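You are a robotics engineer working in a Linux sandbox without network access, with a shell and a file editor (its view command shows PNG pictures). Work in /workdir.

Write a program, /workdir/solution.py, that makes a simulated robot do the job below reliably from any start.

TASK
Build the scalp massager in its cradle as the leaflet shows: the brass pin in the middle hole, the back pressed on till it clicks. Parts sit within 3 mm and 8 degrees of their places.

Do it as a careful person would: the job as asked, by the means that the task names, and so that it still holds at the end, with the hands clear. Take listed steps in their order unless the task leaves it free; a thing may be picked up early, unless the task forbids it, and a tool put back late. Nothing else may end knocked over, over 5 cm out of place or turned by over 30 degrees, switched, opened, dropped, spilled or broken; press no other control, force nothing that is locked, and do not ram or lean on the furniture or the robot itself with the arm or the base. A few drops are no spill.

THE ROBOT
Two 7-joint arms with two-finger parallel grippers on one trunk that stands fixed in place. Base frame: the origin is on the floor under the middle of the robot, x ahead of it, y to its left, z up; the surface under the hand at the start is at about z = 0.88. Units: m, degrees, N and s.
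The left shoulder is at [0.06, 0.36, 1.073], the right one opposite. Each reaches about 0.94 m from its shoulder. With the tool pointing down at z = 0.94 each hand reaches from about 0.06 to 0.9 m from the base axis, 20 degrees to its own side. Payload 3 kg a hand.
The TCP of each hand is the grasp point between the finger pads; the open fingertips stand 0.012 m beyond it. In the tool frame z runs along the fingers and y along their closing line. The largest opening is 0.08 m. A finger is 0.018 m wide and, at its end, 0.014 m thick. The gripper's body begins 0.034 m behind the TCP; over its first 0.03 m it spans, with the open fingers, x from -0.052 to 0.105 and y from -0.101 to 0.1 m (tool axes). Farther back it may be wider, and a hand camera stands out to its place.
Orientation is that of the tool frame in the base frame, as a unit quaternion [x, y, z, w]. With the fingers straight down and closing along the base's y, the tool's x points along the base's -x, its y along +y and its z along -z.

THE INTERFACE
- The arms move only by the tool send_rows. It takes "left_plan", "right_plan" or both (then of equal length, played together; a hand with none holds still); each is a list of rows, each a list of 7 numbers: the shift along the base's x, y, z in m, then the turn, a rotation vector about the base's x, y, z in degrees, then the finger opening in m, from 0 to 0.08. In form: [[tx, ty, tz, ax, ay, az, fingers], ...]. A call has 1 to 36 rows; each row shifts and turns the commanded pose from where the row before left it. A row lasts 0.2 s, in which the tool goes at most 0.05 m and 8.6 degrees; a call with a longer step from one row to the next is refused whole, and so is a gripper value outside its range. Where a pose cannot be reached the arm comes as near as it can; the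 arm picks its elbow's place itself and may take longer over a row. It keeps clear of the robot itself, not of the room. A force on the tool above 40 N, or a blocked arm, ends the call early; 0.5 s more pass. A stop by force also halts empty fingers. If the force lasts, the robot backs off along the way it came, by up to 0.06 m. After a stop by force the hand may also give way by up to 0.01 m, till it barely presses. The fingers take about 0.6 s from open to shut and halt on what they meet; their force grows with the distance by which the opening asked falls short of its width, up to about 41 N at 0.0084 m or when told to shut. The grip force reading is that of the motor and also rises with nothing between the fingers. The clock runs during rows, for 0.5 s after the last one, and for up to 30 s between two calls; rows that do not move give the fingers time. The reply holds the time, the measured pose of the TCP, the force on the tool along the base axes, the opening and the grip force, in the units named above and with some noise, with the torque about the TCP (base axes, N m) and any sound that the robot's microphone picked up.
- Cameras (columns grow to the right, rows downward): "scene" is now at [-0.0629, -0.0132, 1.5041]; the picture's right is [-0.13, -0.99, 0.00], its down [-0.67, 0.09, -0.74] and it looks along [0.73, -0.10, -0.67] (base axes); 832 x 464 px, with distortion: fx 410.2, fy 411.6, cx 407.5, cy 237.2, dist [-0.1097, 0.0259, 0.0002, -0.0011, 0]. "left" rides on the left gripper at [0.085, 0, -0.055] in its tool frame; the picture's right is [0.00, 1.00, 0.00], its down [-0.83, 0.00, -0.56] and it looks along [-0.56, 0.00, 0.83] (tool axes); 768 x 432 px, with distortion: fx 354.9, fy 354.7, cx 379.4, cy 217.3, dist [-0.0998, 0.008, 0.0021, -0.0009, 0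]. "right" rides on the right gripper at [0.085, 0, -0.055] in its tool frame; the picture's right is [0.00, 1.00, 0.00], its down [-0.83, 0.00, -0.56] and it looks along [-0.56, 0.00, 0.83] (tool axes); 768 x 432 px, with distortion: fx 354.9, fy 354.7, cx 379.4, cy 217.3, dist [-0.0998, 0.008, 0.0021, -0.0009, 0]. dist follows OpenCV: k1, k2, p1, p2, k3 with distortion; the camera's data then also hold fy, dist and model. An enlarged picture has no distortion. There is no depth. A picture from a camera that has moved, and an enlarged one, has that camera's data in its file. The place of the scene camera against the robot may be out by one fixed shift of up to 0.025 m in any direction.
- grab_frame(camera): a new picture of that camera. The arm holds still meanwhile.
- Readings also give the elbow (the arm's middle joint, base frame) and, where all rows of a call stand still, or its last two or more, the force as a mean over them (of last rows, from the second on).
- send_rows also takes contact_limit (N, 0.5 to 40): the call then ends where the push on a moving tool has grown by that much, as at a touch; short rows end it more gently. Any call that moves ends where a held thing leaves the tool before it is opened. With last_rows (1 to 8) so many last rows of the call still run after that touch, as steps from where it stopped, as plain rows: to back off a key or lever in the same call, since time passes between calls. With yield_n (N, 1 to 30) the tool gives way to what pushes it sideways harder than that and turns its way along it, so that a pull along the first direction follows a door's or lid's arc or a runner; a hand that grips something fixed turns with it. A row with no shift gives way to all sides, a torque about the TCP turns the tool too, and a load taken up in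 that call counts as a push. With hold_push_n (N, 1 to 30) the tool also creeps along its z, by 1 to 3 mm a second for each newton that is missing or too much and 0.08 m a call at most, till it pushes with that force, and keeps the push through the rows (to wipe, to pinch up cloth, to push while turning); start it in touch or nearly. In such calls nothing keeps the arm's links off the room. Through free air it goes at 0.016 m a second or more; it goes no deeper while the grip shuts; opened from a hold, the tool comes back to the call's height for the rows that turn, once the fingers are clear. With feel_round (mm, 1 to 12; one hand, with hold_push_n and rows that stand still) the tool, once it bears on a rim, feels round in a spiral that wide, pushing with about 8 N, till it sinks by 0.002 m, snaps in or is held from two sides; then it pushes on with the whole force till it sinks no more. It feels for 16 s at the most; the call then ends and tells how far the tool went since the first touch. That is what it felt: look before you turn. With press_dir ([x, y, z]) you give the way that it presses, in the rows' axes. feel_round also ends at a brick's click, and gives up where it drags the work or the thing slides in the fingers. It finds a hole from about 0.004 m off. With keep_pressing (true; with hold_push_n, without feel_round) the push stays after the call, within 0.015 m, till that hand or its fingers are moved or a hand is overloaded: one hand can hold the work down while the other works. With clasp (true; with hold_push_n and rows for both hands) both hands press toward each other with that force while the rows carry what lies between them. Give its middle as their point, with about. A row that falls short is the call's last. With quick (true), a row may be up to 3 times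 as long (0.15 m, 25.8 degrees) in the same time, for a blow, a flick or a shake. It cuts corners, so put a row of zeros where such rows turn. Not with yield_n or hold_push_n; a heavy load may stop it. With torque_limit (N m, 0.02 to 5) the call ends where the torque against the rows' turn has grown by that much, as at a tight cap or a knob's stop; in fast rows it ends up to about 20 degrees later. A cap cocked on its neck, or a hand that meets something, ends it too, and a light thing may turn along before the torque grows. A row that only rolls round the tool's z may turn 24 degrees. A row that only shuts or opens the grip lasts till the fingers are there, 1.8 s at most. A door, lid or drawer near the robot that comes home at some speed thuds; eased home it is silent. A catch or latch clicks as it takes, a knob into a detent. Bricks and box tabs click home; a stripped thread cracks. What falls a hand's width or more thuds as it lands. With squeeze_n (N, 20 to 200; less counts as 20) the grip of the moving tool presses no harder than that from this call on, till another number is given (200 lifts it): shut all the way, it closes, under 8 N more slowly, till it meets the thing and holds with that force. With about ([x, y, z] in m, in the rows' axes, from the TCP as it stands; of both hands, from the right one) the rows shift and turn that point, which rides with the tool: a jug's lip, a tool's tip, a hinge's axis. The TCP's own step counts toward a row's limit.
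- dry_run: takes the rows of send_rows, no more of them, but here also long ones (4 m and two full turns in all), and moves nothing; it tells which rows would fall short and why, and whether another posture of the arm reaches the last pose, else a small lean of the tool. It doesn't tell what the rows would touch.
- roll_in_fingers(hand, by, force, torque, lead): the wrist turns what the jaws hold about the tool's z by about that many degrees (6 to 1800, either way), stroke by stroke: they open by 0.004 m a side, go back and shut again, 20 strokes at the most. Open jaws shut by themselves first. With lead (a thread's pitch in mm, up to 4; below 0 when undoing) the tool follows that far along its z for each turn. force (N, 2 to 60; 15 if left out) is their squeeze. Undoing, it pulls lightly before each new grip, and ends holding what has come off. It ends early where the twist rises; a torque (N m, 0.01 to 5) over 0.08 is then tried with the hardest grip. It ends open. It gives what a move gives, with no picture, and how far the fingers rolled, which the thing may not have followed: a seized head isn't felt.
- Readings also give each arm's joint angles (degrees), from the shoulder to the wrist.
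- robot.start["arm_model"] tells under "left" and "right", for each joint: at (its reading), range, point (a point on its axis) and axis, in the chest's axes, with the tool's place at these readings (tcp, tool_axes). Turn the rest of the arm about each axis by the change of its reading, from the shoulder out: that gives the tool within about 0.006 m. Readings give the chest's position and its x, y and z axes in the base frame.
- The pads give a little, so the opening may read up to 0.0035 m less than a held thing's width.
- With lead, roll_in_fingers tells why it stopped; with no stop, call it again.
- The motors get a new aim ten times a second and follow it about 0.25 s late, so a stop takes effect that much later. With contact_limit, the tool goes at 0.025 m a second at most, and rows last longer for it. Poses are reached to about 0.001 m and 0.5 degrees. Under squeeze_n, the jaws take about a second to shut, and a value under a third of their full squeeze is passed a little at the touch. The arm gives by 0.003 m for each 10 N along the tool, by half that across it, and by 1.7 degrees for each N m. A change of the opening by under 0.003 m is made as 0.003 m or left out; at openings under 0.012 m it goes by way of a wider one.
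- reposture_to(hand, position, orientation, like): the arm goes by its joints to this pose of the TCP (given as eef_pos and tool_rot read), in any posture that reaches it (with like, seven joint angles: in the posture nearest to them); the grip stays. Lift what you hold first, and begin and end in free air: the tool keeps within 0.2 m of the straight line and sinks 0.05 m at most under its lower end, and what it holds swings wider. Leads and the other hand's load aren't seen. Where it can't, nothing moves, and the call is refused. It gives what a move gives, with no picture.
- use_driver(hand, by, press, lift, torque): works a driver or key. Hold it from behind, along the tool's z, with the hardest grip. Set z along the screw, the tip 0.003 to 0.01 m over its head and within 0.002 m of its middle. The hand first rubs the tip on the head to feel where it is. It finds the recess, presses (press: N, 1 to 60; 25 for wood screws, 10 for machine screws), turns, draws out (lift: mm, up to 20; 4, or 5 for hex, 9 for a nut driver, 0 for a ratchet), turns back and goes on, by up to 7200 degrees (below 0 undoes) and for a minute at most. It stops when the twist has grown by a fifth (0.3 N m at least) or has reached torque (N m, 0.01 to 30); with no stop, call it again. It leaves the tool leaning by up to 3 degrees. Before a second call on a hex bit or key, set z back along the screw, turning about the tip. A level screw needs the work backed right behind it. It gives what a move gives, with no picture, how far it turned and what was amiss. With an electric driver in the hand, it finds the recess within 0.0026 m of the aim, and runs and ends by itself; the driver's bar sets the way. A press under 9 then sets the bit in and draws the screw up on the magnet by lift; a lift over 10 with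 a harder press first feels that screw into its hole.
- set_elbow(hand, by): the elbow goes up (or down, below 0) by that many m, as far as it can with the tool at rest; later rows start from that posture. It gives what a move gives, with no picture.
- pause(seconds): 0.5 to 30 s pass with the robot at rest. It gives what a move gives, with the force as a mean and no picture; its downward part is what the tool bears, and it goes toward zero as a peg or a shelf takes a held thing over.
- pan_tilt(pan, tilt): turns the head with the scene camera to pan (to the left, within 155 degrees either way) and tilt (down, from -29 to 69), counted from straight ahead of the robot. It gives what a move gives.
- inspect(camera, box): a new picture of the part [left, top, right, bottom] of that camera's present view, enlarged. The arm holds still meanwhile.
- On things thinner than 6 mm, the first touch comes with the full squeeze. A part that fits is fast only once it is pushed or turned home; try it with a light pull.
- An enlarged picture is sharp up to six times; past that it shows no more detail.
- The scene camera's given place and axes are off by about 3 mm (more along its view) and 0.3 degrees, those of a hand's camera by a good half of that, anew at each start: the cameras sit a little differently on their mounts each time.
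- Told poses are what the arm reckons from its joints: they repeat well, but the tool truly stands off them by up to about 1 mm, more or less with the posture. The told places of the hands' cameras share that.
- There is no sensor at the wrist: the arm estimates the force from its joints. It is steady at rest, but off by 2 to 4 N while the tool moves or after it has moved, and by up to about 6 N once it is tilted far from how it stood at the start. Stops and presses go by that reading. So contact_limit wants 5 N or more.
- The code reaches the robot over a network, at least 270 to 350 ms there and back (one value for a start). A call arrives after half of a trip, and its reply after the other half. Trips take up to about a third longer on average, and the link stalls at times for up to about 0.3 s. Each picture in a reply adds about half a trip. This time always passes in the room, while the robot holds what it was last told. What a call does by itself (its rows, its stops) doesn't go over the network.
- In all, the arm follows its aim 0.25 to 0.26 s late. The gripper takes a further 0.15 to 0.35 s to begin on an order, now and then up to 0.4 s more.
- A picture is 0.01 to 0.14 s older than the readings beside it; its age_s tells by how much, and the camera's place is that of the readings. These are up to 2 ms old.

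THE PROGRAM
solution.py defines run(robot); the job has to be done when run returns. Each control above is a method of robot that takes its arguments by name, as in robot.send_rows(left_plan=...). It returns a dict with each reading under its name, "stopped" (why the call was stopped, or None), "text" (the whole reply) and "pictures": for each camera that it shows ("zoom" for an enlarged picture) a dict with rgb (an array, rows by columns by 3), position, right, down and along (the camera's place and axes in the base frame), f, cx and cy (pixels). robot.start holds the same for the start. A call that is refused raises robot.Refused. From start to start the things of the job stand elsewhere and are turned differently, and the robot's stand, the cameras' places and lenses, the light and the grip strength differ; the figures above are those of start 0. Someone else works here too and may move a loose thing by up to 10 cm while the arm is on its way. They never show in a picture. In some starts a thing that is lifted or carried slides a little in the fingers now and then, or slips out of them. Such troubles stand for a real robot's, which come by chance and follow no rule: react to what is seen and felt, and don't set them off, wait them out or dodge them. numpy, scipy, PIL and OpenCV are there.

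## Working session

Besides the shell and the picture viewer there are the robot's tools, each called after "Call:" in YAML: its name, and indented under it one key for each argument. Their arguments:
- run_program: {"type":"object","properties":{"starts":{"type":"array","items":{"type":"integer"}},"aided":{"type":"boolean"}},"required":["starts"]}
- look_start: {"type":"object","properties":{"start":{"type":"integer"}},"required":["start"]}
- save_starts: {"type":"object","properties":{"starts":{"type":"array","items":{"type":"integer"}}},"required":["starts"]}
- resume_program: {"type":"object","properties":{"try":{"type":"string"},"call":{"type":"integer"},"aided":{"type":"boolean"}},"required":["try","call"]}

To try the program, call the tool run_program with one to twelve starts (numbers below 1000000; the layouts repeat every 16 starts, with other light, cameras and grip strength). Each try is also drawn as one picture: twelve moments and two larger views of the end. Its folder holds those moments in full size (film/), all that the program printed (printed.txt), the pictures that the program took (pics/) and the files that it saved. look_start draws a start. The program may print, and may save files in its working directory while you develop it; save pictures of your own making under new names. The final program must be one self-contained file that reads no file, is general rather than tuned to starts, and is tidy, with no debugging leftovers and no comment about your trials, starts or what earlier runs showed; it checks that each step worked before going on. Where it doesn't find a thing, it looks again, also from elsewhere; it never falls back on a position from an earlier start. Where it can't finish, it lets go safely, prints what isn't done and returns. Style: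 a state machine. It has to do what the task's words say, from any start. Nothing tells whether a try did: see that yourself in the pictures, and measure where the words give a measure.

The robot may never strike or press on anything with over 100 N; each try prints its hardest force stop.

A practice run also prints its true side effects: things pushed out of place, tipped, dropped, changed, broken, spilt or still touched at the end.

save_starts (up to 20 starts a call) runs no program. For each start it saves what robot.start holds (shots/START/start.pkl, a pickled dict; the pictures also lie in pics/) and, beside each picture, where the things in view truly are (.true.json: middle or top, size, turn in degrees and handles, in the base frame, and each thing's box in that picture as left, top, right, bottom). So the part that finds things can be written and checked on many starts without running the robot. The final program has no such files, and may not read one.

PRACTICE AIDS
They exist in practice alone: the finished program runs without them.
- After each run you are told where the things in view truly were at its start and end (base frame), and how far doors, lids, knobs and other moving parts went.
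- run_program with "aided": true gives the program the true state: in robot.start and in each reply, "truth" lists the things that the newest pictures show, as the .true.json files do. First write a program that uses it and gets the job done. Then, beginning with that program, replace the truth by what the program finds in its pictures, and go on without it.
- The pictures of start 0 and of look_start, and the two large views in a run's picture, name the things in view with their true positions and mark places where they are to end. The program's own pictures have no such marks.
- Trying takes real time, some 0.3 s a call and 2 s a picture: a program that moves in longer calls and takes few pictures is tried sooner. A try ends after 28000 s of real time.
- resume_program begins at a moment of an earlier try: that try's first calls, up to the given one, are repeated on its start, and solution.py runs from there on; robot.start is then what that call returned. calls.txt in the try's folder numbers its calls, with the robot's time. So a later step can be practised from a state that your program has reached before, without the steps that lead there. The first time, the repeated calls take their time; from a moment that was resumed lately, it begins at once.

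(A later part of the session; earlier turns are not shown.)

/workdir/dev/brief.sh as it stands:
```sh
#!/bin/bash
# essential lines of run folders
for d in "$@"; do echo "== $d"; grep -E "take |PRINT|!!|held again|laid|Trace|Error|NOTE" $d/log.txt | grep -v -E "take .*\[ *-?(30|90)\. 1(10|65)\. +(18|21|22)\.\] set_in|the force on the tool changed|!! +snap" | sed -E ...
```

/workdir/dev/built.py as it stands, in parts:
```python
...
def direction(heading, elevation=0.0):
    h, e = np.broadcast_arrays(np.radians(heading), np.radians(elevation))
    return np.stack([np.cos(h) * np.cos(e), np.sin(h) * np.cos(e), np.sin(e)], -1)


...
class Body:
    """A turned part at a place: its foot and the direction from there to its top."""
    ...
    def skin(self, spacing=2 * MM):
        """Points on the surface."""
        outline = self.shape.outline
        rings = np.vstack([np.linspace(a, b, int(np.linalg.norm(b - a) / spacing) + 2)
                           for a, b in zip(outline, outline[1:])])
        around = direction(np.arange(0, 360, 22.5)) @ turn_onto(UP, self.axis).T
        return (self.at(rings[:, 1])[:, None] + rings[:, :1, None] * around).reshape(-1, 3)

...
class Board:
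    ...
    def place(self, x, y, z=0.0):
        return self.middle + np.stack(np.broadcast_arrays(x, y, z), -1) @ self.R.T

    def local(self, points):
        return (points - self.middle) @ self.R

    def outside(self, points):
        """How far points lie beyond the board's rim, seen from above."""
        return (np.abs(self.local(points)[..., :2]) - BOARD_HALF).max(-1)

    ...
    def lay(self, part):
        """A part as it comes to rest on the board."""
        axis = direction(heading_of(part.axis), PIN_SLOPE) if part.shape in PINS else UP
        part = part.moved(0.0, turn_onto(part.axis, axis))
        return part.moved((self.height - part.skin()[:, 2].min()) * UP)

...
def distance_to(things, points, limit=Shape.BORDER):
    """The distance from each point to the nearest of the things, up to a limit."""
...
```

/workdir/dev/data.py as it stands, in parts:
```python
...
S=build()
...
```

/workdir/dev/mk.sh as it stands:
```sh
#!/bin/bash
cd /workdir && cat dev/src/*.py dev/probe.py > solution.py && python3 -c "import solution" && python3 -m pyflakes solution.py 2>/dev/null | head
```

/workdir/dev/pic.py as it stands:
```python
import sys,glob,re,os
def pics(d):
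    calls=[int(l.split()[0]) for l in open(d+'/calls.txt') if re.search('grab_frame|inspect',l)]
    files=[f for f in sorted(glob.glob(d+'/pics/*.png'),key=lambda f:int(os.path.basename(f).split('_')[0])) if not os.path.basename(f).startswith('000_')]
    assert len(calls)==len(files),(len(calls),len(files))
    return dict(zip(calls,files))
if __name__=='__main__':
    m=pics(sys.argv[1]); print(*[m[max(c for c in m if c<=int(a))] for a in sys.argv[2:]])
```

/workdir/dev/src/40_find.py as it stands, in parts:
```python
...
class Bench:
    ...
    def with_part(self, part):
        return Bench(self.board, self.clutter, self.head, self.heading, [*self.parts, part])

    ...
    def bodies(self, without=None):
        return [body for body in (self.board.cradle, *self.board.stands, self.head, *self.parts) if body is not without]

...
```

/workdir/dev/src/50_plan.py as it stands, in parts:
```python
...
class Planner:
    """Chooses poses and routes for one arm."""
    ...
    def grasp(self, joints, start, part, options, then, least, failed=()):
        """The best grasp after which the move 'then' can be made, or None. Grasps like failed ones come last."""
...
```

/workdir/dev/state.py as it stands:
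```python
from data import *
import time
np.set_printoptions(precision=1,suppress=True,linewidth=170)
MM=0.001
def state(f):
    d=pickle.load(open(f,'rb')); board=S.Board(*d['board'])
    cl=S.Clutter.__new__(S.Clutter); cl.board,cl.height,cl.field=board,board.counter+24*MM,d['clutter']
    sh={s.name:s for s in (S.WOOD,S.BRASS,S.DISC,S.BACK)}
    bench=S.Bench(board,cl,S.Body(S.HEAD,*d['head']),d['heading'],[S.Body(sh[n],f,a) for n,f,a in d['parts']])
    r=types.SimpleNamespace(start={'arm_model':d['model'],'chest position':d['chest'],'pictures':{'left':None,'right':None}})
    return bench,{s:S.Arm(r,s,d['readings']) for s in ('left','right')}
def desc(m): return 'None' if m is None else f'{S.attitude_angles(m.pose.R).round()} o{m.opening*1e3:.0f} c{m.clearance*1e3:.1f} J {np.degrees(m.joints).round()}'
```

```bash
cd /workdir/dev && cat > t12.py <<'E'
from state import *
b,arms=state('../runs/016_start15/'+sorted(f for f in __import__('os').listdir('../runs/016_start15') if f.startswith('state'))[0]) if sys.argv[1]=='15' else state(sorted(glob.glob(f'../runs/016_start{sys.argv[1]}/state*.pkl'))[0])
b.parts=[p for p in b.parts if p.shape not in S.PINS]
rng=np.random.default_rng(int(sys.argv[2])); a=arms['left']; res=[]
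while len(res)<int(sys.argv[3]):
    xy=rng.uniform([-140,-110],[140,200])*MM; h=rng.uniform(0,360)
    pin=b.board.lay(S.Body(S.WOOD,b.board.place(*xy,0.02),S.direction(h)))
    gap=S.distance_to(b.bodies(),pin.skin()).min()
    if not 0<gap<1.5*MM or b.board.outside(pin.skin()).max()>0: continue
    bb=b.with_part(pin); P=S.Planner(a,bb); got='none'
    for name,least,g in (('sure',1.8,S.sure_grasps),('any',0.7,S.carrying_grasps),('tight',-0.7,S.carrying_grasps)):
        m=P.grasp(a.joints,a.aim,pin,g(pin),lambda *k: True,least*MM)
        if m: got=name; break
    res.append(got)
    if got in('none','tight'): print(got,(b.board.local(pin.middle)/MM).round(),round(h),desc(m),flush=True)
print({k:res.count(k) for k in set(res)})
E
(python3 t12.py 8 1 50 > /tmp/o1 &  python3 t12.py 15 2 50 > /tmp/o2; wait); cat /tmp/o1 /tmp/o2
```

```text
none [ 48. -43.   6.] 81 None
none [ 47. -42.   6.] 75 None
none [ 54. -33.   6.] 208 None
none [ 69. -27.   6.] 236 None
none [-13. -13.   6.] 302 None
{'none': 5, 'sure': 14, 'any': 31}
none [-44. 179.   6.] 218 None
tight [-24.  57.   6.] 226 [-54.  16.   0.] o54 c-0.1 J [ 18.  35.   7.  98.   8.  34. -37.]
none [59. -4.  6.] 54 None
none [  96. -113.    6.] 315 None
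tight [ 23. -65.   6.] 318 [-26.  12.   0.] o26 c0.0 J [32. 64.  1. 45. -3. 59.  7.]
none [61.  1.  6.] 307 None
tight [ 22. -68.   6.] 135 [-29.  12.   0.] o24 c0.2 J [31. 65.  2. 43. -3. 60.  4.]
none [ 13. -11.   6.] 24 None
none [ 74. -91.   6.] 26 None
none [ 49. -50.   6.] 336 None
none [-45. 181.   6.] 23 None
none [ 74. -81.   6.] 218 None
none [ 69. -89.   6.] 119 None
tight [-42. 134.   6.] 227 [-58.  -0.   0.] o50 c-0.2 J [ 16.  33.   5.  97.  -3.  50. -36.]
{'sure': 19, 'any': 17, 'tight': 4, 'none': 10}
```

```bash
cd /workdir && dev/mk.sh
```

```text
(no output)
```

Call:
run_program:
  starts: [112,113,114,115,116,117,118,119,120,125]

```text
start 112: the program ran to its end; ended at 581 s after 215 calls; force stops 0; side effects: none; picture: runs/017_start112/film.png
truly, at the start (base frame, m): brass pin middle [0.655, 0.055, 0.911], turned -90.0 degrees; wooden pin middle [0.595, 0.11, 0.914], turned -90.0 degrees; wooden pin middle [0.595, 0.055, 0.914], turned -90.0 degrees; wooden pin middle [0.655, 0.11, 0.914], turned -90.0 degrees; wooden pin middle [0.715, 0.11, 0.914], turned -90.0 degrees; wooden pin middle [0.7, 0.079, 0.897], turned -65.0 degrees; wooden pin middle [0.775, 0.11, 0.914], turned -90.0 degrees; pressure disc middle [0.525, -0.086, 0.899], turned 38.0 degrees; massager back middle [0.745, -0.195, 0.919], turned -90.0 degrees; kitchen scale tare button middle [0.506, 0.207, 0.899], slid to -0.0 (shut 0.0, open 0.002); kitchen scale middle [0.59, 0.265, 0.889], turned -88.0 degrees; plastic jar middle [0.755, 0.438, 1.188], turned -90.0 degrees; massager head middle [0.685, -0.055, 0.939], turned -90.0 degrees; saucepan middle [0.653, -0.371, 0.922], turned -175.0 degrees; massager parts board middle [0.685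, -0.055, 0.906], turned -90.0 degrees
truly, at the end (base frame, m): massager back middle [0.686, -0.055, 0.974], turned -85.0 degrees; kitchen scale tare button middle [0.506, 0.207, 0.899], slid to -0.0 (shut 0.0, open 0.002); kitchen scale middle [0.59, 0.265, 0.889], turned -88.0 degrees; plastic jar middle [0.755, 0.438, 1.188], turned -90.0 degrees; jar lid middle [0.755, 0.438, 1.252], turned -90.0 degrees; saucepan middle [0.653, -0.371, 0.922], turned -175.0 degrees
truly, parts that move: kitchen scale tare button slides from 0 (shut) to 2 (open) mm: -0 at the start, -0 to -0 on the way, -0 at the end
The massager is built and its back has clicked home.

start 113: the program ran to its end; ended at 1190 s after 376 calls; force stops 0; side effects: none; picture: runs/017_start113/film.png
truly, at the start (base frame, m): brass pin middle [0.664, 0.044, 0.898], turned -16.0 degrees; wooden pin middle [0.652, 0.254, 0.897], turned 2.0 degrees; wooden pin middle [0.685, 0.116, 0.897], turned 88.0 degrees; wooden pin middle [0.705, 0.21, 0.914], turned -90.0 degrees; wooden pin middle [0.765, 0.21, 0.914], turned -90.0 degrees; wooden pin middle [0.749, 0.109, 0.897], turned -89.0 degrees; wooden pin middle [0.825, 0.21, 0.914], turned -90.0 degrees; pressure disc middle [0.615, -0.03, 0.901], turned -21.0 degrees; massager back middle [0.795, -0.095, 0.919], turned -90.0 degrees; saucepan middle [0.703, -0.271, 0.922], turned -175.0 degrees; massager head middle [0.735, 0.045, 0.939], turned -90.0 degrees; massager parts board middle [0.735, 0.045, 0.906], turned -90.0 degrees; kitchen scale tare button middle [0.556, 0.307, 0.899], slid to -0.0 (shut 0.0, open 0.002); plastic jar middle [0.805, 0.538, 1.188], turned -90.0 degrees; kitchen scale middle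 [0.64, 0.365, 0.889], turned -88.0 degrees; massager leaflet middle [1.016, -0.008, 1.013], turned -93.0 degrees
truly, at the end (base frame, m): massager back middle [0.735, 0.045, 0.974], turned -88.0 degrees; kitchen scale tare button middle [0.556, 0.307, 0.899], slid to -0.0 (shut 0.0, open 0.002); kitchen scale middle [0.64, 0.365, 0.889], turned -88.0 degrees
truly, parts that move: kitchen scale tare button slides from 0 (shut) to 2 (open) mm: -0 at the start, -0 to -0 on the way, -0 at the end
Setback: the fingers met something above the brass pin
Setback: the left arm was stopped on its way (stopped in row 10 (left hand): the held thing left the tool; the commanded pose is now the measured one)
The massager is built and its back has clicked home.

start 114: the program ran to its end; ended at 657 s after 241 calls; force stops 0; side effects: none; picture: runs/017_start114/film.png
truly, at the start (base frame, m): brass pin middle [0.705, 0.155, 0.911], turned -90.0 degrees; wooden pin middle [0.672, 0.229, 0.897], turned 175.0 degrees; wooden pin middle [0.645, 0.155, 0.914], turned -90.0 degrees; wooden pin middle [0.705, 0.21, 0.914], turned -90.0 degrees; wooden pin middle [0.765, 0.21, 0.914], turned -90.0 degrees; wooden pin middle [0.765, 0.155, 0.914], turned -90.0 degrees; wooden pin middle [0.825, 0.21, 0.914], turned -90.0 degrees; pressure disc middle [0.819, 0.054, 0.901], turned -32.0 degrees; massager back middle [0.795, -0.095, 0.919], turned -90.0 degrees; massager head middle [0.735, 0.045, 0.939], turned -90.0 degrees; kitchen scale tare button middle [0.556, 0.307, 0.899], slid to -0.0 (shut 0.0, open 0.002); saucepan middle [0.703, -0.271, 0.922], turned -175.0 degrees; massager parts board middle [0.735, 0.045, 0.906], turned -90.0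 degrees; plastic jar middle [0.805, 0.538, 1.188], turned -90.0 degrees; kitchen scale middle [0.64, 0.365, 0.889], turned -88.0 degrees
truly, at the end (base frame, m): pressure disc middle [0.735, 0.045, 0.951], turned -34.0 degrees; massager back middle [0.735, 0.045, 0.974], turned -87.0 degrees; kitchen scale tare button middle [0.556, 0.307, 0.899], slid to -0.0 (shut 0.0, open 0.002); kitchen scale middle [0.64, 0.365, 0.889], turned -88.0 degrees
truly, parts that move: kitchen scale tare button slides from 0 (shut) to 2 (open) mm: -0 at the start, -0 to -0 on the way, -0 at the end
Setback: the pressure disc is not where it was seen
The massager is built and its back has clicked home.

start 115: the program did not end by itself; ended at 314 s after 110 calls; force stops 0; side effects: none; picture: runs/017_start115/film.png
truly, at the start (base frame, m): brass pin middle [0.649, 0.082, 0.898], turned 98.0 degrees; wooden pin middle [0.595, 0.16, 0.914], turned -90.0 degrees; wooden pin middle [0.616, 0.107, 0.897], turned 1.0 degrees; wooden pin middle [0.655, 0.16, 0.914], turned -90.0 degrees; wooden pin middle [0.715, 0.16, 0.914], turned -90.0 degrees; wooden pin middle [0.704, 0.068, 0.897], turned -165.0 degrees; wooden pin middle [0.747, 0.163, 0.897], turned 28.0 degrees; pressure disc middle [0.52, -0.11, 0.898], turned 144.0 degrees; massager back middle [0.763, -0.133, 0.919], turned 13.0 degrees; plastic jar middle [0.755, 0.488, 1.188], turned -90.0 degrees; kitchen scale tare button middle [0.506, 0.257, 0.899], slid to -0.0 (shut 0.0, open 0.002); kitchen scale middle [0.59, 0.315, 0.889], turned -88.0 degrees; massager head middle [0.685, -0.005, 0.939], turned -90.0 degrees; massager parts board middle [0.685, -0.005, 0.906], turned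 -90.0 degrees; saucepan middle [0.653, -0.321, 0.922], turned -175.0 degrees
truly, at the end (base frame, m): brass pin middle [0.684, -0.005, 0.923], turned 15.0 degrees; wooden pin middle [0.664, 0.007, 0.92], turned -88.0 degrees; wooden pin middle [0.615, 0.107, 0.898], turned 1.0 degrees; wooden pin middle [0.685, 0.019, 0.92], turned -95.0 degrees; wooden pin middle [0.706, 0.007, 0.92], turned -87.0 degrees; wooden pin middle [0.704, 0.068, 0.898], turned -165.0 degrees; wooden pin middle [0.747, 0.163, 0.898], turned 28.0 degrees; pressure disc middle [0.52, -0.11, 0.898], turned 144.0 degrees; massager back middle [0.763, -0.133, 0.919], turned 13.0 degrees; massager head middle [0.685, -0.005, 0.939], turned -90.0 degrees; massager parts board middle [0.685, -0.005, 0.906], turned -90.0 degrees; massager leaflet middle [0.967, 0.078, 1.013], turned -93.0 degrees; saucepan middle [0.653, -0.321, 0.922], turned -175.0 degrees; kitchen scale tare button middle [0.506, 0.257, 0.899], slid to -0.0 (shut 0.0, open 0.002); kitchen scale middle [0.59, 0.315, 0.889], turned -88.0 degrees
truly, parts that move: kitchen scale tare button slides from 0 (shut) to 2 (open) mm: -0 at the start, -0 to -0 on the way, -0 at the end

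start 116: the program ran to its end; ended at 688 s after 240 calls; force stops 0; side effects: none; picture: runs/017_start116/film.png
truly, at the start (base frame, m): brass pin middle [0.516, -0.077, 0.886], turned -62.0 degrees; wooden pin middle [0.573, 0.271, 0.885], turned -105.0 degrees; wooden pin middle [0.595, 0.155, 0.914], turned -90.0 degrees; wooden pin middle [0.655, 0.21, 0.914], turned -90.0 degrees; wooden pin middle [0.715, 0.21, 0.914], turned -90.0 degrees; wooden pin middle [0.715, 0.155, 0.914], turned -90.0 degrees; wooden pin middle [0.824, 0.204, 0.897], turned -76.0 degrees; pressure disc middle [0.805, 0.12, 0.901], turned 28.0 degrees; massager back middle [0.745, -0.095, 0.919], turned -90.0 degrees; jar lid middle [0.755, 0.538, 1.252], turned -90.0 degrees; plastic jar middle [0.755, 0.538, 1.188], turned -90.0 degrees; kitchen scale middle [0.59, 0.365, 0.889], turned -88.0 degrees; kitchen scale tare button middle [0.506, 0.307, 0.899], slid to -0.0 (shut 0.0, open 0.002); saucepan middle [0.653, -0.271, 0.922], turned -175.0 degrees; massager head middle [0.685, 0.045, 0.939], turned -90.0 degrees
truly, at the end (base frame, m): pressure disc middle [0.685, 0.046, 0.951], turned 26.0 degrees; massager back middle [0.685, 0.045, 0.974], turned -94.0 degrees; kitchen scale tare button middle [0.506, 0.307, 0.899], slid to -0.0 (shut 0.0, open 0.002); kitchen scale middle [0.59, 0.365, 0.889], turned -88.0 degrees; steel bowl middle [0.625, -0.515, 0.906], turned -90.0 degrees; plastic jar middle [0.755, 0.538, 1.188], turned -90.0 degrees; jar lid middle [0.755, 0.538, 1.252], turned -90.0 degrees; saucepan middle [0.653, -0.271, 0.922], turned -175.0 degrees
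truly, parts that move: kitchen scale tare button slides from 0 (shut) to 2 (open) mm: -0 at the start, -0 to -0 on the way, -0 at the end; top drawer unit drawer slides from 0 (shut) to 475 (open) mm: 0 at the start, 0 to 0 on the way, 0 at the end
The massager is built and its back has clicked home.

start 117: the program ran to its end; ended at 988 s after 334 calls; force stops 0; side effects: none; picture: runs/017_start117/film.png
truly, at the start (base frame, m): brass pin middle [0.705, 0.055, 0.911], turned -90.0 degrees; wooden pin middle [0.61, 0.092, 0.897], turned 34.0 degrees; wooden pin middle [0.645, 0.055, 0.914], turned -90.0 degrees; wooden pin middle [0.705, 0.11, 0.914], turned -90.0 degrees; wooden pin middle [0.765, 0.11, 0.914], turned -90.0 degrees; wooden pin middle [0.765, 0.055, 0.914], turned -90.0 degrees; wooden pin middle [0.825, 0.11, 0.914], turned -90.0 degrees; pressure disc middle [0.692, -0.167, 0.901], turned -123.0 degrees; massager back middle [0.795, -0.195, 0.919], turned -90.0 degrees; plastic jar middle [0.805, 0.438, 1.188], turned -90.0 degrees; kitchen scale tare button middle [0.556, 0.207, 0.899], slid to -0.0 (shut 0.0, open 0.002); kitchen scale middle [0.64, 0.265, 0.889], turned -88.0 degrees; massager head middle [0.735, -0.055, 0.939], turned -90.0 degrees; saucepan middle [0.703, -0.371, 0.922], turned -175.0 degrees; massager parts board middle [0.735, -0.055, 0.906], turned -90.0 degrees
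truly, at the end (base frame, m): pressure disc middle [0.735, -0.054, 0.951], turned -101.0 degrees; massager back middle [0.735, -0.055, 0.974], turned -69.0 degrees; kitchen scale tare button middle [0.556, 0.207, 0.899], slid to -0.0 (shut 0.0, open 0.002); kitchen scale middle [0.64, 0.265, 0.889], turned -88.0 degrees
truly, parts that move: kitchen scale tare button slides from 0 (shut) to 2 (open) mm: -0 at the start, -0 to -0 on the way, -0 at the end
Setback: the left arm was stopped on its way (stopped in row 11 (left hand): the held thing left the tool; the commanded pose is now the measured one)
Setback: the right arm was stopped on its way (stopped in row 11 (right hand): the held thing left the tool; the commanded pose is now the measured one)
The massager is built and its back has clicked home.

start 118: the program ran to its end; ended at 910 s after 295 calls; force stops 0; side effects: none; picture: runs/017_start118/film.png
truly, at the start (base frame, m): brass pin middle [0.648, 0.126, 0.898], turned 67.0 degrees; wooden pin middle [0.609, 0.245, 0.897], turned 37.0 degrees; wooden pin middle [0.595, 0.155, 0.914], turned -90.0 degrees; wooden pin middle [0.655, 0.21, 0.914], turned -90.0 degrees; wooden pin middle [0.715, 0.21, 0.914], turned -90.0 degrees; wooden pin middle [0.684, 0.157, 0.897], turned -34.0 degrees; wooden pin middle [0.775, 0.21, 0.914], turned -90.0 degrees; pressure disc middle [0.6, -0.012, 0.901], turned -85.0 degrees; massager back middle [0.745, -0.095, 0.919], turned -90.0 degrees; kitchen scale tare button middle [0.506, 0.307, 0.899], slid to -0.0 (shut 0.0, open 0.002); saucepan middle [0.653, -0.271, 0.922], turned -175.0 degrees; massager head middle [0.685, 0.045, 0.939], turned -90.0 degrees; kitchen scale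 middle [0.59, 0.365, 0.889], turned -88.0 degrees; massager parts board middle [0.685, 0.045, 0.906], turned -90.0 degrees; massager leaflet middle [0.96, 0.021, 1.013], turned -93.0 degrees
truly, at the end (base frame, m): pressure disc middle [0.686, 0.045, 0.951], turned -86.0 degrees; massager back middle [0.686, 0.045, 0.974], turned -93.0 degrees; kitchen scale tare button middle [0.506, 0.307, 0.899], slid to -0.0 (shut 0.0, open 0.002); kitchen scale middle [0.59, 0.365, 0.889], turned -88.0 degrees; steel bowl middle [0.625, -0.515, 0.906], turned -90.0 degrees; plastic jar middle [0.755, 0.538, 1.188], turned -90.0 degrees; saucepan middle [0.653, -0.271, 0.922], turned -175.0 degrees
truly, parts that move: kitchen scale tare button slides from 0 (shut) to 2 (open) mm: -0 at the start, -0 to -0 on the way, -0 at the end; top drawer unit drawer slides from 0 (shut) to 475 (open) mm: 0 at the start, 0 to 0 on the way, 0 at the end
The massager is built and its back has clicked home.

start 119: the program did not end by itself; ended at 404 s after 150 calls; force stops 0; side effects: none; picture: runs/017_start119/film.png
truly, at the start (base frame, m): brass pin middle [0.655, 0.105, 0.911], turned -90.0 degrees; wooden pin middle [0.569, 0.161, 0.897], turned -153.0 degrees; wooden pin middle [0.595, 0.105, 0.914], turned -90.0 degrees; wooden pin middle [0.613, 0.148, 0.897], turned -32.0 degrees; wooden pin middle [0.715, 0.16, 0.914], turned -90.0 degrees; wooden pin middle [0.702, 0.122, 0.897], turned -44.0 degrees; wooden pin middle [0.842, 0.144, 0.902], turned 172.0 degrees; pressure disc middle [0.566, -0.009, 0.901], turned -39.0 degrees; massager back middle [0.745, -0.145, 0.919], turned -90.0 degrees; massager head middle [0.685, -0.005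, 0.939], turned -90.0 degrees; jar lid middle [0.755, 0.488, 1.252], turned -90.0 degrees; massager parts board middle [0.685, -0.005, 0.906], turned -90.0 degrees; plastic jar middle [0.755, 0.488, 1.188], turned -90.0 degrees; saucepan middle [0.653, -0.321, 0.922], turned -175.0 degrees; kitchen scale tare button middle [0.506, 0.257, 0.899], slid to -0.0 (shut 0.0, open 0.002); kitchen scale middle [0.59, 0.315, 0.889], turned -88.0 degrees
truly, at the end (base frame, m): brass pin middle [0.685, -0.005, 0.923], turned -96.0 degrees; wooden pin middle [0.685, -0.029, 0.92], turned 16.0 degrees; wooden pin middle [0.706, 0.007, 0.92], turned -108.0 degrees; wooden pin middle [0.613, 0.148, 0.897], turned -32.0 degrees; wooden pin middle [0.685, 0.019, 0.92], turned -89.0 degrees; wooden pin middle [0.702, 0.122, 0.897], turned -44.0 degrees; wooden pin middle [0.706, -0.017, 0.92], turned 154.0 degrees; pressure disc middle [0.566, -0.009, 0.901], turned -39.0 degrees; massager back middle [0.745, -0.145, 0.919], turned -90.0 degrees; massager head middle [0.685, -0.005, 0.939], turned -90.0 degrees; massager parts board middle [0.685, -0.005, 0.906], turned -90.0 degrees; kitchen scale tare button middle [0.506, 0.257, 0.899], slid to -0.0 (shut 0.0, open 0.002); kitchen scale middle [0.59, 0.315, 0.889], turned -88.0 degrees; massager leaflet middle [0.976, 0.016, 1.013], turned -89.0 degrees; saucepan middle [0.653, -0.321, 0.922], turned -175.0 degrees
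truly, parts that move: kitchen scale tare button slides from 0 (shut) to 2 (open) mm: -0 at the start, -0 to -0 on the way, -0 at the end
Setback: the fingers met something above the wooden pin

start 120: the program ran to its end; ended at 976 s after 322 calls; force stops 0; side effects: none; picture: runs/017_start120/film.png
truly, at the start (base frame, m): brass pin middle [0.655, 0.105, 0.911], turned -90.0 degrees; wooden pin middle [0.569, 0.149, 0.897], turned 176.0 degrees; wooden pin middle [0.614, 0.071, 0.897], turned 30.0 degrees; wooden pin middle [0.655, 0.16, 0.914], turned -90.0 degrees; wooden pin middle [0.715, 0.16, 0.914], turned -90.0 degrees; wooden pin middle [0.69, 0.088, 0.897], turned 50.0 degrees; wooden pin middle [0.775, 0.16, 0.914], turned -90.0 degrees; pressure disc middle [0.792, 0.011, 0.901], turned 12.0 degrees; massager back middle [0.769, -0.124, 0.919], turned -93.0 degrees; saucepan middle [0.653, -0.321, 0.922], turned -175.0 degrees; massager head middle [0.685, -0.005, 0.939], turned -90.0 degrees; kitchen scale tare button middle [0.506, 0.257, 0.899], slid to -0.0 (shut 0.0, open 0.002); plastic jar middle [0.755, 0.488, 1.188], turned -90.0 degrees; jar lid middle [0.755, 0.488, 1.252], turned -90.0 degrees; kitchen scale middle [0.59, 0.315, 0.889], turned -88.0 degrees; massager parts board middle [0.685, -0.005, 0.906], turned -90.0 degrees
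truly, at the end (base frame, m): massager back middle [0.686, -0.006, 0.974], turned -96.0 degrees; kitchen scale tare button middle [0.506, 0.257, 0.899], slid to -0.0 (shut 0.0, open 0.002); kitchen scale middle [0.59, 0.315, 0.889], turned -88.0 degrees; plastic jar middle [0.755, 0.488, 1.188], turned -90.0 degrees; jar lid middle [0.755, 0.488, 1.252], turned -90.0 degrees; saucepan middle [0.653, -0.321, 0.922], turned -175.0 degrees
truly, parts that move: kitchen scale tare button slides from 0 (shut) to 2 (open) mm: -0 at the start, -0 to -0 on the way, -0 at the end
Setback: the fingers did not close on the wooden pin
The massager is built and its back has clicked home.

start 125: the program ran to its end; ended at 878 s after 295 calls; force stops 3, the hardest at 59 N; side effects: none; picture: runs/017_start125/film.png
truly, at the start (base frame, m): brass pin middle [0.647, 0.038, 0.898], turned 71.0 degrees; wooden pin middle [0.595, 0.11, 0.914], turned -90.0 degrees; wooden pin middle [0.597, 0.035, 0.897], turned 106.0 degrees; wooden pin middle [0.655, 0.11, 0.914], turned -90.0 degrees; wooden pin middle [0.715, 0.11, 0.914], turned -90.0 degrees; wooden pin middle [0.715, 0.055, 0.914], turned -90.0 degrees; wooden pin middle [0.775, 0.11, 0.914], turned -90.0 degrees; pressure disc middle [0.602, -0.071, 0.901], turned -16.0 degrees; massager back middle [0.738, -0.172, 0.919], turned -156.0 degrees; plastic jar middle [0.755, 0.438, 1.188], turned -90.0 degrees; jar lid middle [0.755, 0.438, 1.252], turned -90.0 degrees; saucepan middle [0.653, -0.371, 0.922], turned -175.0 degrees; massager head middle [0.685, -0.055, 0.939], turned -90.0 degrees; kitchen scale middle [0.59, 0.265, 0.889], turned -88.0 degrees; kitchen scale tare button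 middle [0.506, 0.207, 0.899], slid to -0.0 (shut 0.0, open 0.002); massager parts board middle [0.685, -0.055, 0.906], turned -90.0 degrees
truly, at the end (base frame, m): massager back middle [0.685, -0.055, 0.974], turned -158.0 degrees; kitchen scale tare button middle [0.506, 0.207, 0.899], slid to -0.0 (shut 0.0, open 0.002); kitchen scale middle [0.59, 0.265, 0.889], turned -88.0 degrees; plastic jar middle [0.755, 0.438, 1.188], turned -90.0 degrees; jar lid middle [0.755, 0.438, 1.252], turned -90.0 degrees; saucepan middle [0.653, -0.371, 0.922], turned -175.0 degrees
truly, parts that move: kitchen scale tare button slides from 0 (shut) to 2 (open) mm: -0 at the start, -0 to -0 on the way, -0 at the end; top drawer unit drawer slides from 0 (shut) to 475 (open) mm: 0 at the start, 0 to 0 on the way, 0 at the end
Setback: the left arm was stopped on its way (stopped in row 5 (left hand): the force on the tool passed its limit at 50 N (the readings are from after the stop); the commanded pose is now the measured one)
Setback: the left arm was stopped on its way (stopped in row 4 (left hand): the force on the tool passed its limit at 47 N (the readings are from after the stop); the commanded pose is now the measured one)
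Setback: the left arm was stopped on its way (stopped in row 4 (left hand): the force on the tool passed its limit at 59 N (the readings are from after the stop); the commanded pose is now the measured one)
Setback: the left arm was stopped on its way (stopped in row 21 (left hand): the held thing left the tool; the commanded pose is now the measured one)
The massager is built and its back has clicked home.
```

```bash
cd /workdir && for k in 115 119; do echo "== $k"; tail -8 runs/017_start$k/log.txt | cut -c1-200; tail -2 runs/017_start$k/detail.txt | cut -c1-300; tail -3 runs/017_start$k/calls.txt; cat runs/017_start$k/printed.txt | tail -5; done; free -m; dmesg 2>/dev/null | tail -3; W=150 bash dev/brief.sh runs/017_start{113,117,125}
```

```text
== 115
303.3 105 > release
312.9 110 view shift [ 0.3  0.6 -0.3]
312.9 110 head [ 0.2 -0.1 31.8] 30.0
312.9 110   brass pin 0.69 [-0.3  0.1 -0.1]
312.9 110   wooden pin 0.59 [-0.2  0.2 -0.1]
312.9 110   wooden pin 0.65 [ 0.1 -0.3 -0.1]
312.9 110   wooden pin 0.63 [ 0.2 -0.1  0. ]
312.9 110 > choose
312.9 110   wooden pin 0.63 [ 0.2 -0.1  0. ]
312.9 110 > choose
108 311.1 s send_rows
109 312.9 s send_rows
110 313.2 s grab_frame
== 119
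333.1 122 take wooden pin [ 17. 126.   5.] lay_down [-144.   -0.    0.] 23 1.2 [   5.   34.   20.   98.  -15.   51. -113.]
333.1 122 > pick
345.2 124 hover 0.88 [-0.2 -0.6  0. ] lag [0. 0. 0.]
350.2 126    !! stopped in row 6 (left hand): the force on the tool changed by as much as w None
350.2 126 down 22.3 lag [-0.4 -0.7 22.3] [ 0.5 -2.7  0.5]
350.2 126 PRINT Setback: the fingers met something above the wooden pin
350.2 126 > recover
355.6 128 > survey
403.1 149       rest [ 0.1 -0.1  0.1] [ 0.2  0.  -0.3]
403.1 150   CALL grab_frame 0 {'camera': 'left'} taken
148 400.3 s grab_frame
149 403.1 s send_rows
150 403.5 s grab_frame
Setback: the fingers met something above the wooden pin
               total        used        free      shared  buff/cache   available
Mem:            3984         343        3613          13         250        3641
Swap:              0           0           0
== runs/017_start113
33.6 16 take brass pin [-71 -1 5] set_in [-109 -47 0] 20 0.8 [24 49 24 76 -59 89 -46]
61.5 20 PRINT Setback: the fingers met something above the brass pin
115.8 45 take brass pin [-71 -1 5] lay_down [-117 -12 0] 27 4.8 [17 36 18 93 -27 57 -69]
178.1 56 laid 0.0 [-100 -0 15] [-133 -15 -0]
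209.2 69 take brass pin [-85 19 4] lay_down [-140 -0 0] 23 4.6 [7 31 23 102 -16 49 -102]
255.2 80 laid 0.0 [-100 -1 15] [-134 -3 -0]
287.0 93 take brass pin [-89 10 4] lay_down [-133 -0 0] 23 4.6 [7 32 25 102 -17 50 -94]
336.6 104 laid 0.0 [-101 -1 15] [-136 -2 0]
371.4 117 take brass pin [-91 14 5] set_in [-141 -32 0] 25 3.4 [10 30 27 107 -60 52 -66]
467.8 143 held again 0.69 [0.4 -0.1 -0 ] [0.2 -0.1 -0 ]
584.8 183 take wood [-84 209 4] set_in [-91 -28 0] 25 5.6 [28 26 -11 108 -27 58 -56]
635.6 199 take wood [-50 71 5] lay_down [-12 -0 0] 19 2.6 [36 32 -17 99 12 50 2]
677.6 210 laid 0.0 [-41 -121 15] [-135 -2 0]
711.8 223 take wood [-42 -122 6] set_in [-135 -52 -0] 25 5.6 [46 54 2 66 -56 74 -64]
772.8 239 take wood [14 64 5] lay_down [79 -0 0] 54 3.2 [32 44 -17 79 14 58 93]
803.0 246    !! stopped in row 10 (left hand): the held thing left the tool; the commanded  thud
803.0 246 PRINT Setback: the left arm was stopped on its way (stopped in row 10 (left hand): the held thing left the tool
853.4 268 take wood [25 84 6] lay_down [82 -0 0] 54 3.7 [28 45 -14 77 11 59 94]
919.3 280 laid 0.0 [-81 60 15] [136 -0 -2]
958.3 295 take wood [-78 60 5] set_in [-133 -52 0] 25 3.2 [22 31 16 108 -73 64 -50]
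993.8 303 held again 0.64 [0 0.2 -0.5] [0.1 -0.4 -0.6]
1043.6 321 take pressure disc [-120 -75 9] set_in [170 0 -0] 24 6.0 [14 35 25 95 -18 54 -145]
1097.0 338 take back [60 -140 26] set_in [148 -30 0] 52 8.0 [23 56 13 63 -16 32 -172]
1121.1 346 held again 0.68 [-0 0.1 -0.5] [0.4 -0.6 -0.2]
1177.8 373 PRINT The massager is built and its back has clicked home.
== runs/017_start117
34.0 16 take brass pin [-30 110 18] lay_down [-179 -0 0] 23 3.2 [5 41 27 85 -20 59 -143]
80.9 28 laid 0.0 [-99 -0 26] [-157 -48 -1]
113.6 41 take brass pin [-84 5 5] set_in [-160 -54 0] 25 3.3 [39 35 5 101 -81 49 -57]
363.8 129    !! stopped in row 11 (left hand): the held thing left the tool; the commanded  None
363.8 129 PRINT Setback: the left arm was stopped on its way (stopped in row 11 (left hand): the held thing left the tool
413.8 151 take wood [-126 147 5] lay_down [-58 -12 0] 19 2.6 [29 30 -1 100 -6 61 -26]
450.7 162 laid 0.0 [-100 -1 14] [-158 -14 0]
487.7 175 take wood [-83 8 6] set_in [-158 -52 -0] 25 5.6 [40 34 3 101 -76 49 -59]
554.9 191 take wood [53 59 5] lay_down [-98 12 0] 22 3.2 [16 64 16 45 -3 69 -74]
594.3 202 laid 0.0 [-120 -1 15] [-136 11 0]
632.1 216 take wood [-120 -0 6] set_in [-135 -52 0] 25 5.6 [45 41 6 89 -60 72 -54]
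719.5 242 take pressure disc [-43 -112 9] set_in [119 -15 0] 24 3.8 [21 58 30 61 -23 52 -193]
810.5 271 take back [60 -140 27] set_in [150 -5 -0] 52 8.0 [-1 45 20 75 -21 60 -126]
841.3 278    !! stopped in row 11 (right hand): the held thing left the tool; the commanded None
841.3 278 PRINT Setback: the right arm was stopped on its way (stopped in row 11 (right hand): the held thing left the tool
896.7 301 take back [36 -83 27] set_in [59 -0 -0] 52 6.0 [11 44 9 74 -7 63 -38]
980.3 332 PRINT The massager is built and its back has clicked home.
== runs/017_start125
1.6 1    !! stopped in row 5 (left hand): the force on the tool passed its limit at 50  None
1.6 1 PRINT Setback: the left arm was stopped on its way (stopped in row 5 (left hand): the force on the tool passed its limit at 50 N (the readings a
5.1 3    !! stopped in row 4 (left hand): the force on the tool passed its limit at 47  None
5.1 3 PRINT Setback: the left arm was stopped on its way (stopped in row 4 (left hand): the force on the tool passed its limit at 47 N (the readings a
8.5 5    !! stopped in row 4 (left hand): the force on the tool passed its limit at 59  None
8.5 5 PRINT Setback: the left arm was stopped on its way (stopped in row 4 (left hand): the force on the tool passed its limit at 59 N (the readings a
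71.8 34 take brass pin [-38 93 5] lay_down [-122 -0 0] 44 2.4 [11 34 20 98 -14 51 -85]
122.1 42 held again 0.68 [-0.2 -2.9 -1.6] [1.8 -3 -0.3]
141.0 46 held again 0.7 [-0 0.2  0.1] [0.1 0.2 0.1]
149.2 49 laid 0.0 [-120 -120 16] [112 -48 -0]
181.0 62 take brass pin [-117 -118 6] set_in [-157 -50 0] 25 5.6 [56 42 0 88 -62 59 -62]
444.7 158 take wood [-88 90 5] lay_down [-72 -0 0] 50 2.3 [30 25 1 109 -1 45 -41]
478.7 165    !! stopped in row 21 (left hand): the held thing left the tool; the commanded  thud
478.7 165 PRINT Setback: the left arm was stopped on its way (stopped in row 21 (left hand): the held thing left the tool
537.0 187 take wood [-74 78 5] lay_down [143 -0 0] 23 4.6 [8 34 27 100 -19 51 -174]
599.4 197 held again 0.91 [17.6  0 12.6] [6.9   0.1 -10.8]
608.0 199 held again 0.92 [2.2 -0 -1.2] [2.3 -0.3 -1.1]
618.1 202 laid 0.0 [-98 61 17] [22 34 -0]
650.8 215 take wood [-69 71 5] set_in [-159 -51 -0] 20 3.0 [43 25 -3 116 -80 43 -53]
733.8 241 take pressure disc [-83 -16 9] set_in [-177 -0 -0] 24 6.0 [34 35 5 92 -4 53 -136]
786.4 257 take back [53 -117 27] set_in [142 -30 0] 52 8.0 [30 55 12 64 -15 31 -173]
810.8 265 held again 0.62 [0.8 0.3 0.1] [-0 -0.6 -0.3]
866.2 292 PRINT The massager is built and its back has clicked home.
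```

```bash
cd /workdir; grep -E "CALL" runs/017_start125/detail.txt | head -9 | cut -c1-420; cd dev; /usr/bin/time -v python3 rechoose.py ../runs/017_start115/state110.pkl 2>&1 | grep -E "take|Maximum res|Elapsed|Error|signal"; /usr/bin/time -v python3 replay.py ../runs/017_start119 150 2>&1 | grep -E "^150|Maximum res|Elapsed|Error|signal"
```

```text
1.6 1   CALL send_rows 15 {} t: 1.6 | left_eef_pos: [0.6088, 0.2795, 1.1916] | left_tool_rot: [0.039, 0.999, 0.002, -0.014] | left_ft_force: [3.0, -1.3, -0.2] | left_wrist_torque: [0.25, 0.25, -0.58] | left_grip_width: 0.08 | left_finger_force: 0.0 | left_joint angles: [5.3, -0.5, 3.1, 101.0, -0.1, 81.1, 3.9] | left_elbow: [0.139, 0.348, 1.3898] | left joints allow a turn about the tool's z of: [210.0, -110.0] | stop
3.5 2   CALL pause 0 {'seconds': 1.0} t: 3.5 | left_eef_pos: [0.609, 0.2794, 1.1917] | left_tool_rot: [0.038, 0.999, 0.002, -0.013] | left_ft_force: [4.9, -1.9, -1.1] | left_mean force: [5.1, -1.8, -1.01] | left_wrist_torque: [0.24, 0.4, -0.8] | left_grip_width: 0.08 | left_finger_force: 0.0 | left_joint angles: [5.2, -0.6, 3.1, 101.0, -0.1, 81.1, 4.0] | left_elbow: [0.139, 0.348, 1.3898] | stops so far: 1, the harde
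5.1 3   CALL send_rows 14 {} t: 5.1 | left_eef_pos: [0.5993, 0.2793, 1.1921] | left_tool_rot: [0.073, 0.997, 0.006, -0.03] | left_ft_force: [3.1, -1.1, 1.5] | left_wrist_torque: [0.2, 0.23, -0.23] | left_grip_width: 0.08 | left_finger_force: 0.1 | left_joint angles: [5.4, -0.9, 3.2, 101.0, -0.4, 83.4, 0.3] | left_elbow: [0.1369, 0.3477, 1.3901] | left joints allow a turn about the tool's z of: [210.0, -110.0] | stops
6.9 4   CALL pause 0 {'seconds': 1.0} t: 6.9 | left_eef_pos: [0.5997, 0.2792, 1.1922] | left_tool_rot: [0.072, 0.997, 0.007, -0.029] | left_ft_force: [4.2, -1.9, 1.1] | left_mean force: [4.19, -1.71, 1.17] | left_wrist_torque: [0.23, 0.34, -0.41] | left_grip_width: 0.08 | left_finger_force: 0.0 | left_joint angles: [5.4, -0.9, 3.2, 101.0, -0.4, 83.3, 0.5] | left_elbow: [0.136, 0.348, 1.3899] | stops so far: 2, the ha
8.5 5   CALL send_rows 14 {} t: 8.5 | left_eef_pos: [0.5887, 0.2797, 1.1925] | left_tool_rot: [0.115, 0.992, 0.011, -0.043] | left_ft_force: [1.8, -1.7, 0.5] | left_wrist_torque: [0.19, 0.04, -0.5] | left_grip_width: 0.08 | left_finger_force: 0.0 | left_joint angles: [5.7, -1.7, 3.3, 101.6, -1.0, 85.2, -4.1] | left_elbow: [0.1322, 0.348, 1.3911] | left joints allow a turn about the tool's z of: [200.0, -120.0] | stop
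10.4 6   CALL pause 0 {'seconds': 1.0} t: 10.4 | left_eef_pos: [0.5892, 0.2793, 1.1922] | left_tool_rot: [0.112, 0.993, 0.012, -0.042] | left_ft_force: [4.6, -3.0, 0.2] | left_mean force: [4.58, -2.95, 0.16] | left_wrist_torque: [0.21, 0.21, -0.74] | left_grip_width: 0.08 | left_finger_force: 0.1 | left_joint angles: [5.7, -1.9, 3.3, 101.8, -1.0, 84.8, -3.8] | left_elbow: [0.1309, 0.3479, 1.3911] | stops so far: 3, t
14.0 7   CALL send_rows 13 {} t: 14.0 | left_eef_pos: [0.3605, 0.3602, 1.2027] | left_tool_rot: [-0.011, 1.0, -0.001, 0.003] | left_ft_force: [-1.1, 0.5, 0.5] | left_mean force: [-1.42, 0.62, 0.91] | left_wrist_torque: [0.1, -0.21, 0.09] | left_grip_width: 0.08 | left_finger_force: 0.0 | left_joint angles: [1.0, -47.4, -0.7, 140.5, -0.4, 86.6, 1.9] | left_elbow: [-0.117, 0.3641, 1.3481] | left joints allow a turn abo
15.0 8   CALL send_rows 1 {} t: 15.0 | left_eef_pos: [0.3605, 0.3602, 1.2027] | left_tool_rot: [-0.011, 1.0, -0.001, 0.003] | left_ft_force: [-1.3, 0.5, 0.5] | left_mean force: [-1.18, 0.57, 0.57] | left_wrist_torque: [0.11, -0.23, 0.1] | left_grip_width: 0.08 | left_finger_force: 0.0 | left_joint angles: [1.0, -47.4, -0.7, 140.5, -0.4, 86.6, 1.9] | left_elbow: [-0.117, 0.3641, 1.3481] | left joints allow a turn abou
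19.1 9   CALL send_rows 16 {} t: 19.1 | right_eef_pos: [0.3595, -0.3594, 1.2036] | right_tool_rot: [0.001, 1.0, 0.0, -0.001] | right_ft_force: [0.5, 1.5, -2.4] | right_mean force: [0.45, 1.58, -2.22] | right_wrist_torque: [0.0, 0.19, 0.12] | right_grip_width: 0.08 | right_finger_force: 0.0 | right_joint angles: [3.2, -47.3, -2.1, 140.2, -1.5, 87.1, 2.0] | right_elbow: [-0.1159, -0.3731, 1.3481] | right joints allow a
```

View /workdir/runs/017_start125/pics/000_scene.png

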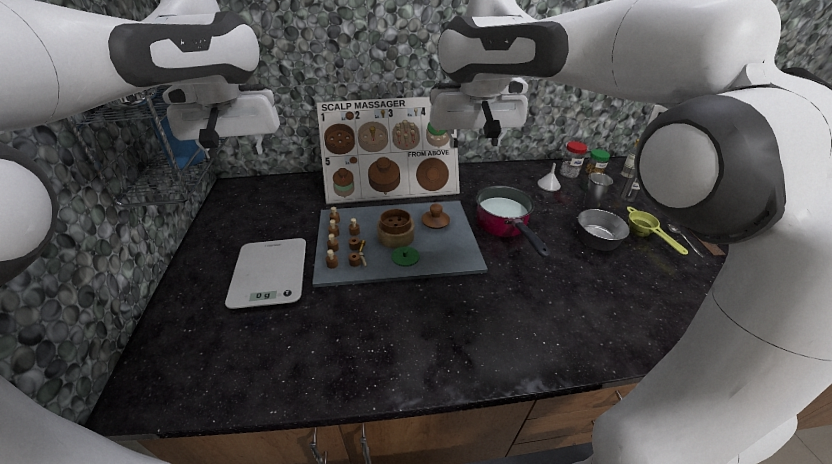

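```bash
cd /workdir/dev; cat > mem.py <<'E'
import sys,resource,runpy,time
sys.argv=sys.argv[1:]; t=time.time()
try: runpy.run_path(sys.argv[0],run_name='__main__')
finally: print('maxrss MB',resource.getrusage(0).ru_maxrss//1024,'time',round(time.time()-t,1))
E
timeout 250 python3 mem.py rechoose.py ../runs/017_start115/state110.pkl 2>&1 | tail -3 | cut -c1-200;  timeout 250 python3 mem.py replay.py ../runs/017_start119 150 2>&1 | tail -3 | cut -c1-300; ls -la --time-style=full-iso ../runs/017_start*/log.txt ../runs/017_start11[59]/{detail.txt,film.png}; cat /sys/fs/cgroup/memory.max /sys/fs/cgroup/memory.events 2>/dev/null; ps aux --sort=-rss | head -5 | cut -c1-150
```

```text
take wooden pin [19 73 5] lay_down [ 95 -24 0] 23 3.9 [ 35 35 -16 97 44 46 87] | top [-23 2 -1] foot [14 -4 20] 2s
maxrss MB 216 time 2.6
   wooden pin 199 [0.35, 0.84, 0.34, 0.32]
150 18.5s 9 [('back', ((60.0), (-140.0), (27.0)), 129, 90), ('pres', ((-119.0), (-4.0), (9.0)), 22, 90), ('wood', ((-72.0), (152.0), (5.0)), -123, 7), ('wood', ((17.0), (126.0), (5.0)), -136, 8)]
maxrss MB 344 time 19.1
-rw-r--r-- 1 agent agent    9706 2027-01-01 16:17:08.797414499 +0000 ../runs/017_start112/log.txt
-rw-r--r-- 1 agent agent   16797 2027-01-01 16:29:09.497444897 +0000 ../runs/017_start113/log.txt
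-rw-r--r-- 1 agent agent   10307 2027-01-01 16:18:13.801417241 +0000 ../runs/017_start114/log.txt
-rw-r--r-- 1 agent agent   45566 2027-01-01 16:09:57.893396324 +0000 ../runs/017_start115/detail.txt
-rw-r--r-- 1 agent agent 1797285 1970-01-01 00:00:00.000000000 +0000 ../runs/017_start115/film.png
-rw-r--r-- 1 agent agent    4291 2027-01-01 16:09:57.893396324 +0000 ../runs/017_start115/log.txt
-rw-r--r-- 1 agent agent   10753 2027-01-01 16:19:57.945421633 +0000 ../runs/017_start116/log.txt
-rw-r--r-- 1 agent agent   13237 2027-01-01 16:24:20.418262798 +0000 ../runs/017_start117/log.txt
-rw-r--r-- 1 agent agent   12594 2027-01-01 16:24:13.405432408 +0000 ../runs/017_start118/log.txt
-rw-r--r-- 1 agent agent   60704 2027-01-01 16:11:09.933399363 +0000 ../runs/017_start119/detail.txt
-rw-r--r-- 1 agent agent 1706854 1970-01-01 00:00:00.000000000 +0000 ../runs/017_start119/film.png
-rw-r--r-- 1 agent agent    5392 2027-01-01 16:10:32.533397785 +0000 ../runs/017_start119/log.txt
-rw-r--r-- 1 agent agent   13259 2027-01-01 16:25:17.653435118 +0000 ../runs/017_start120/log.txt
-rw-r--r-- 1 agent agent   13117 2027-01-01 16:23:17.489430050 +0000 ../runs/017_start125/log.txt
USER       PID %CPU %MEM    VSZ   RSS TTY      STAT START   TIME COMMAND
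root         1  0.4  0.3  65604 13488 ?        S<Ll 09:33   1:48 /process_api --firecracker-init --addr 0.0.0.0:2024 --max-ws-buffer-size 32768 --bloc
agent     5483  0.0  0.1   7112  4232 ?        R    16:32   0:00 ps aux --sort=-rss
agent      451  0.0  0.0   6232  3736 ?        Ss   09:33   0:00 bash /dev/fd/3
```

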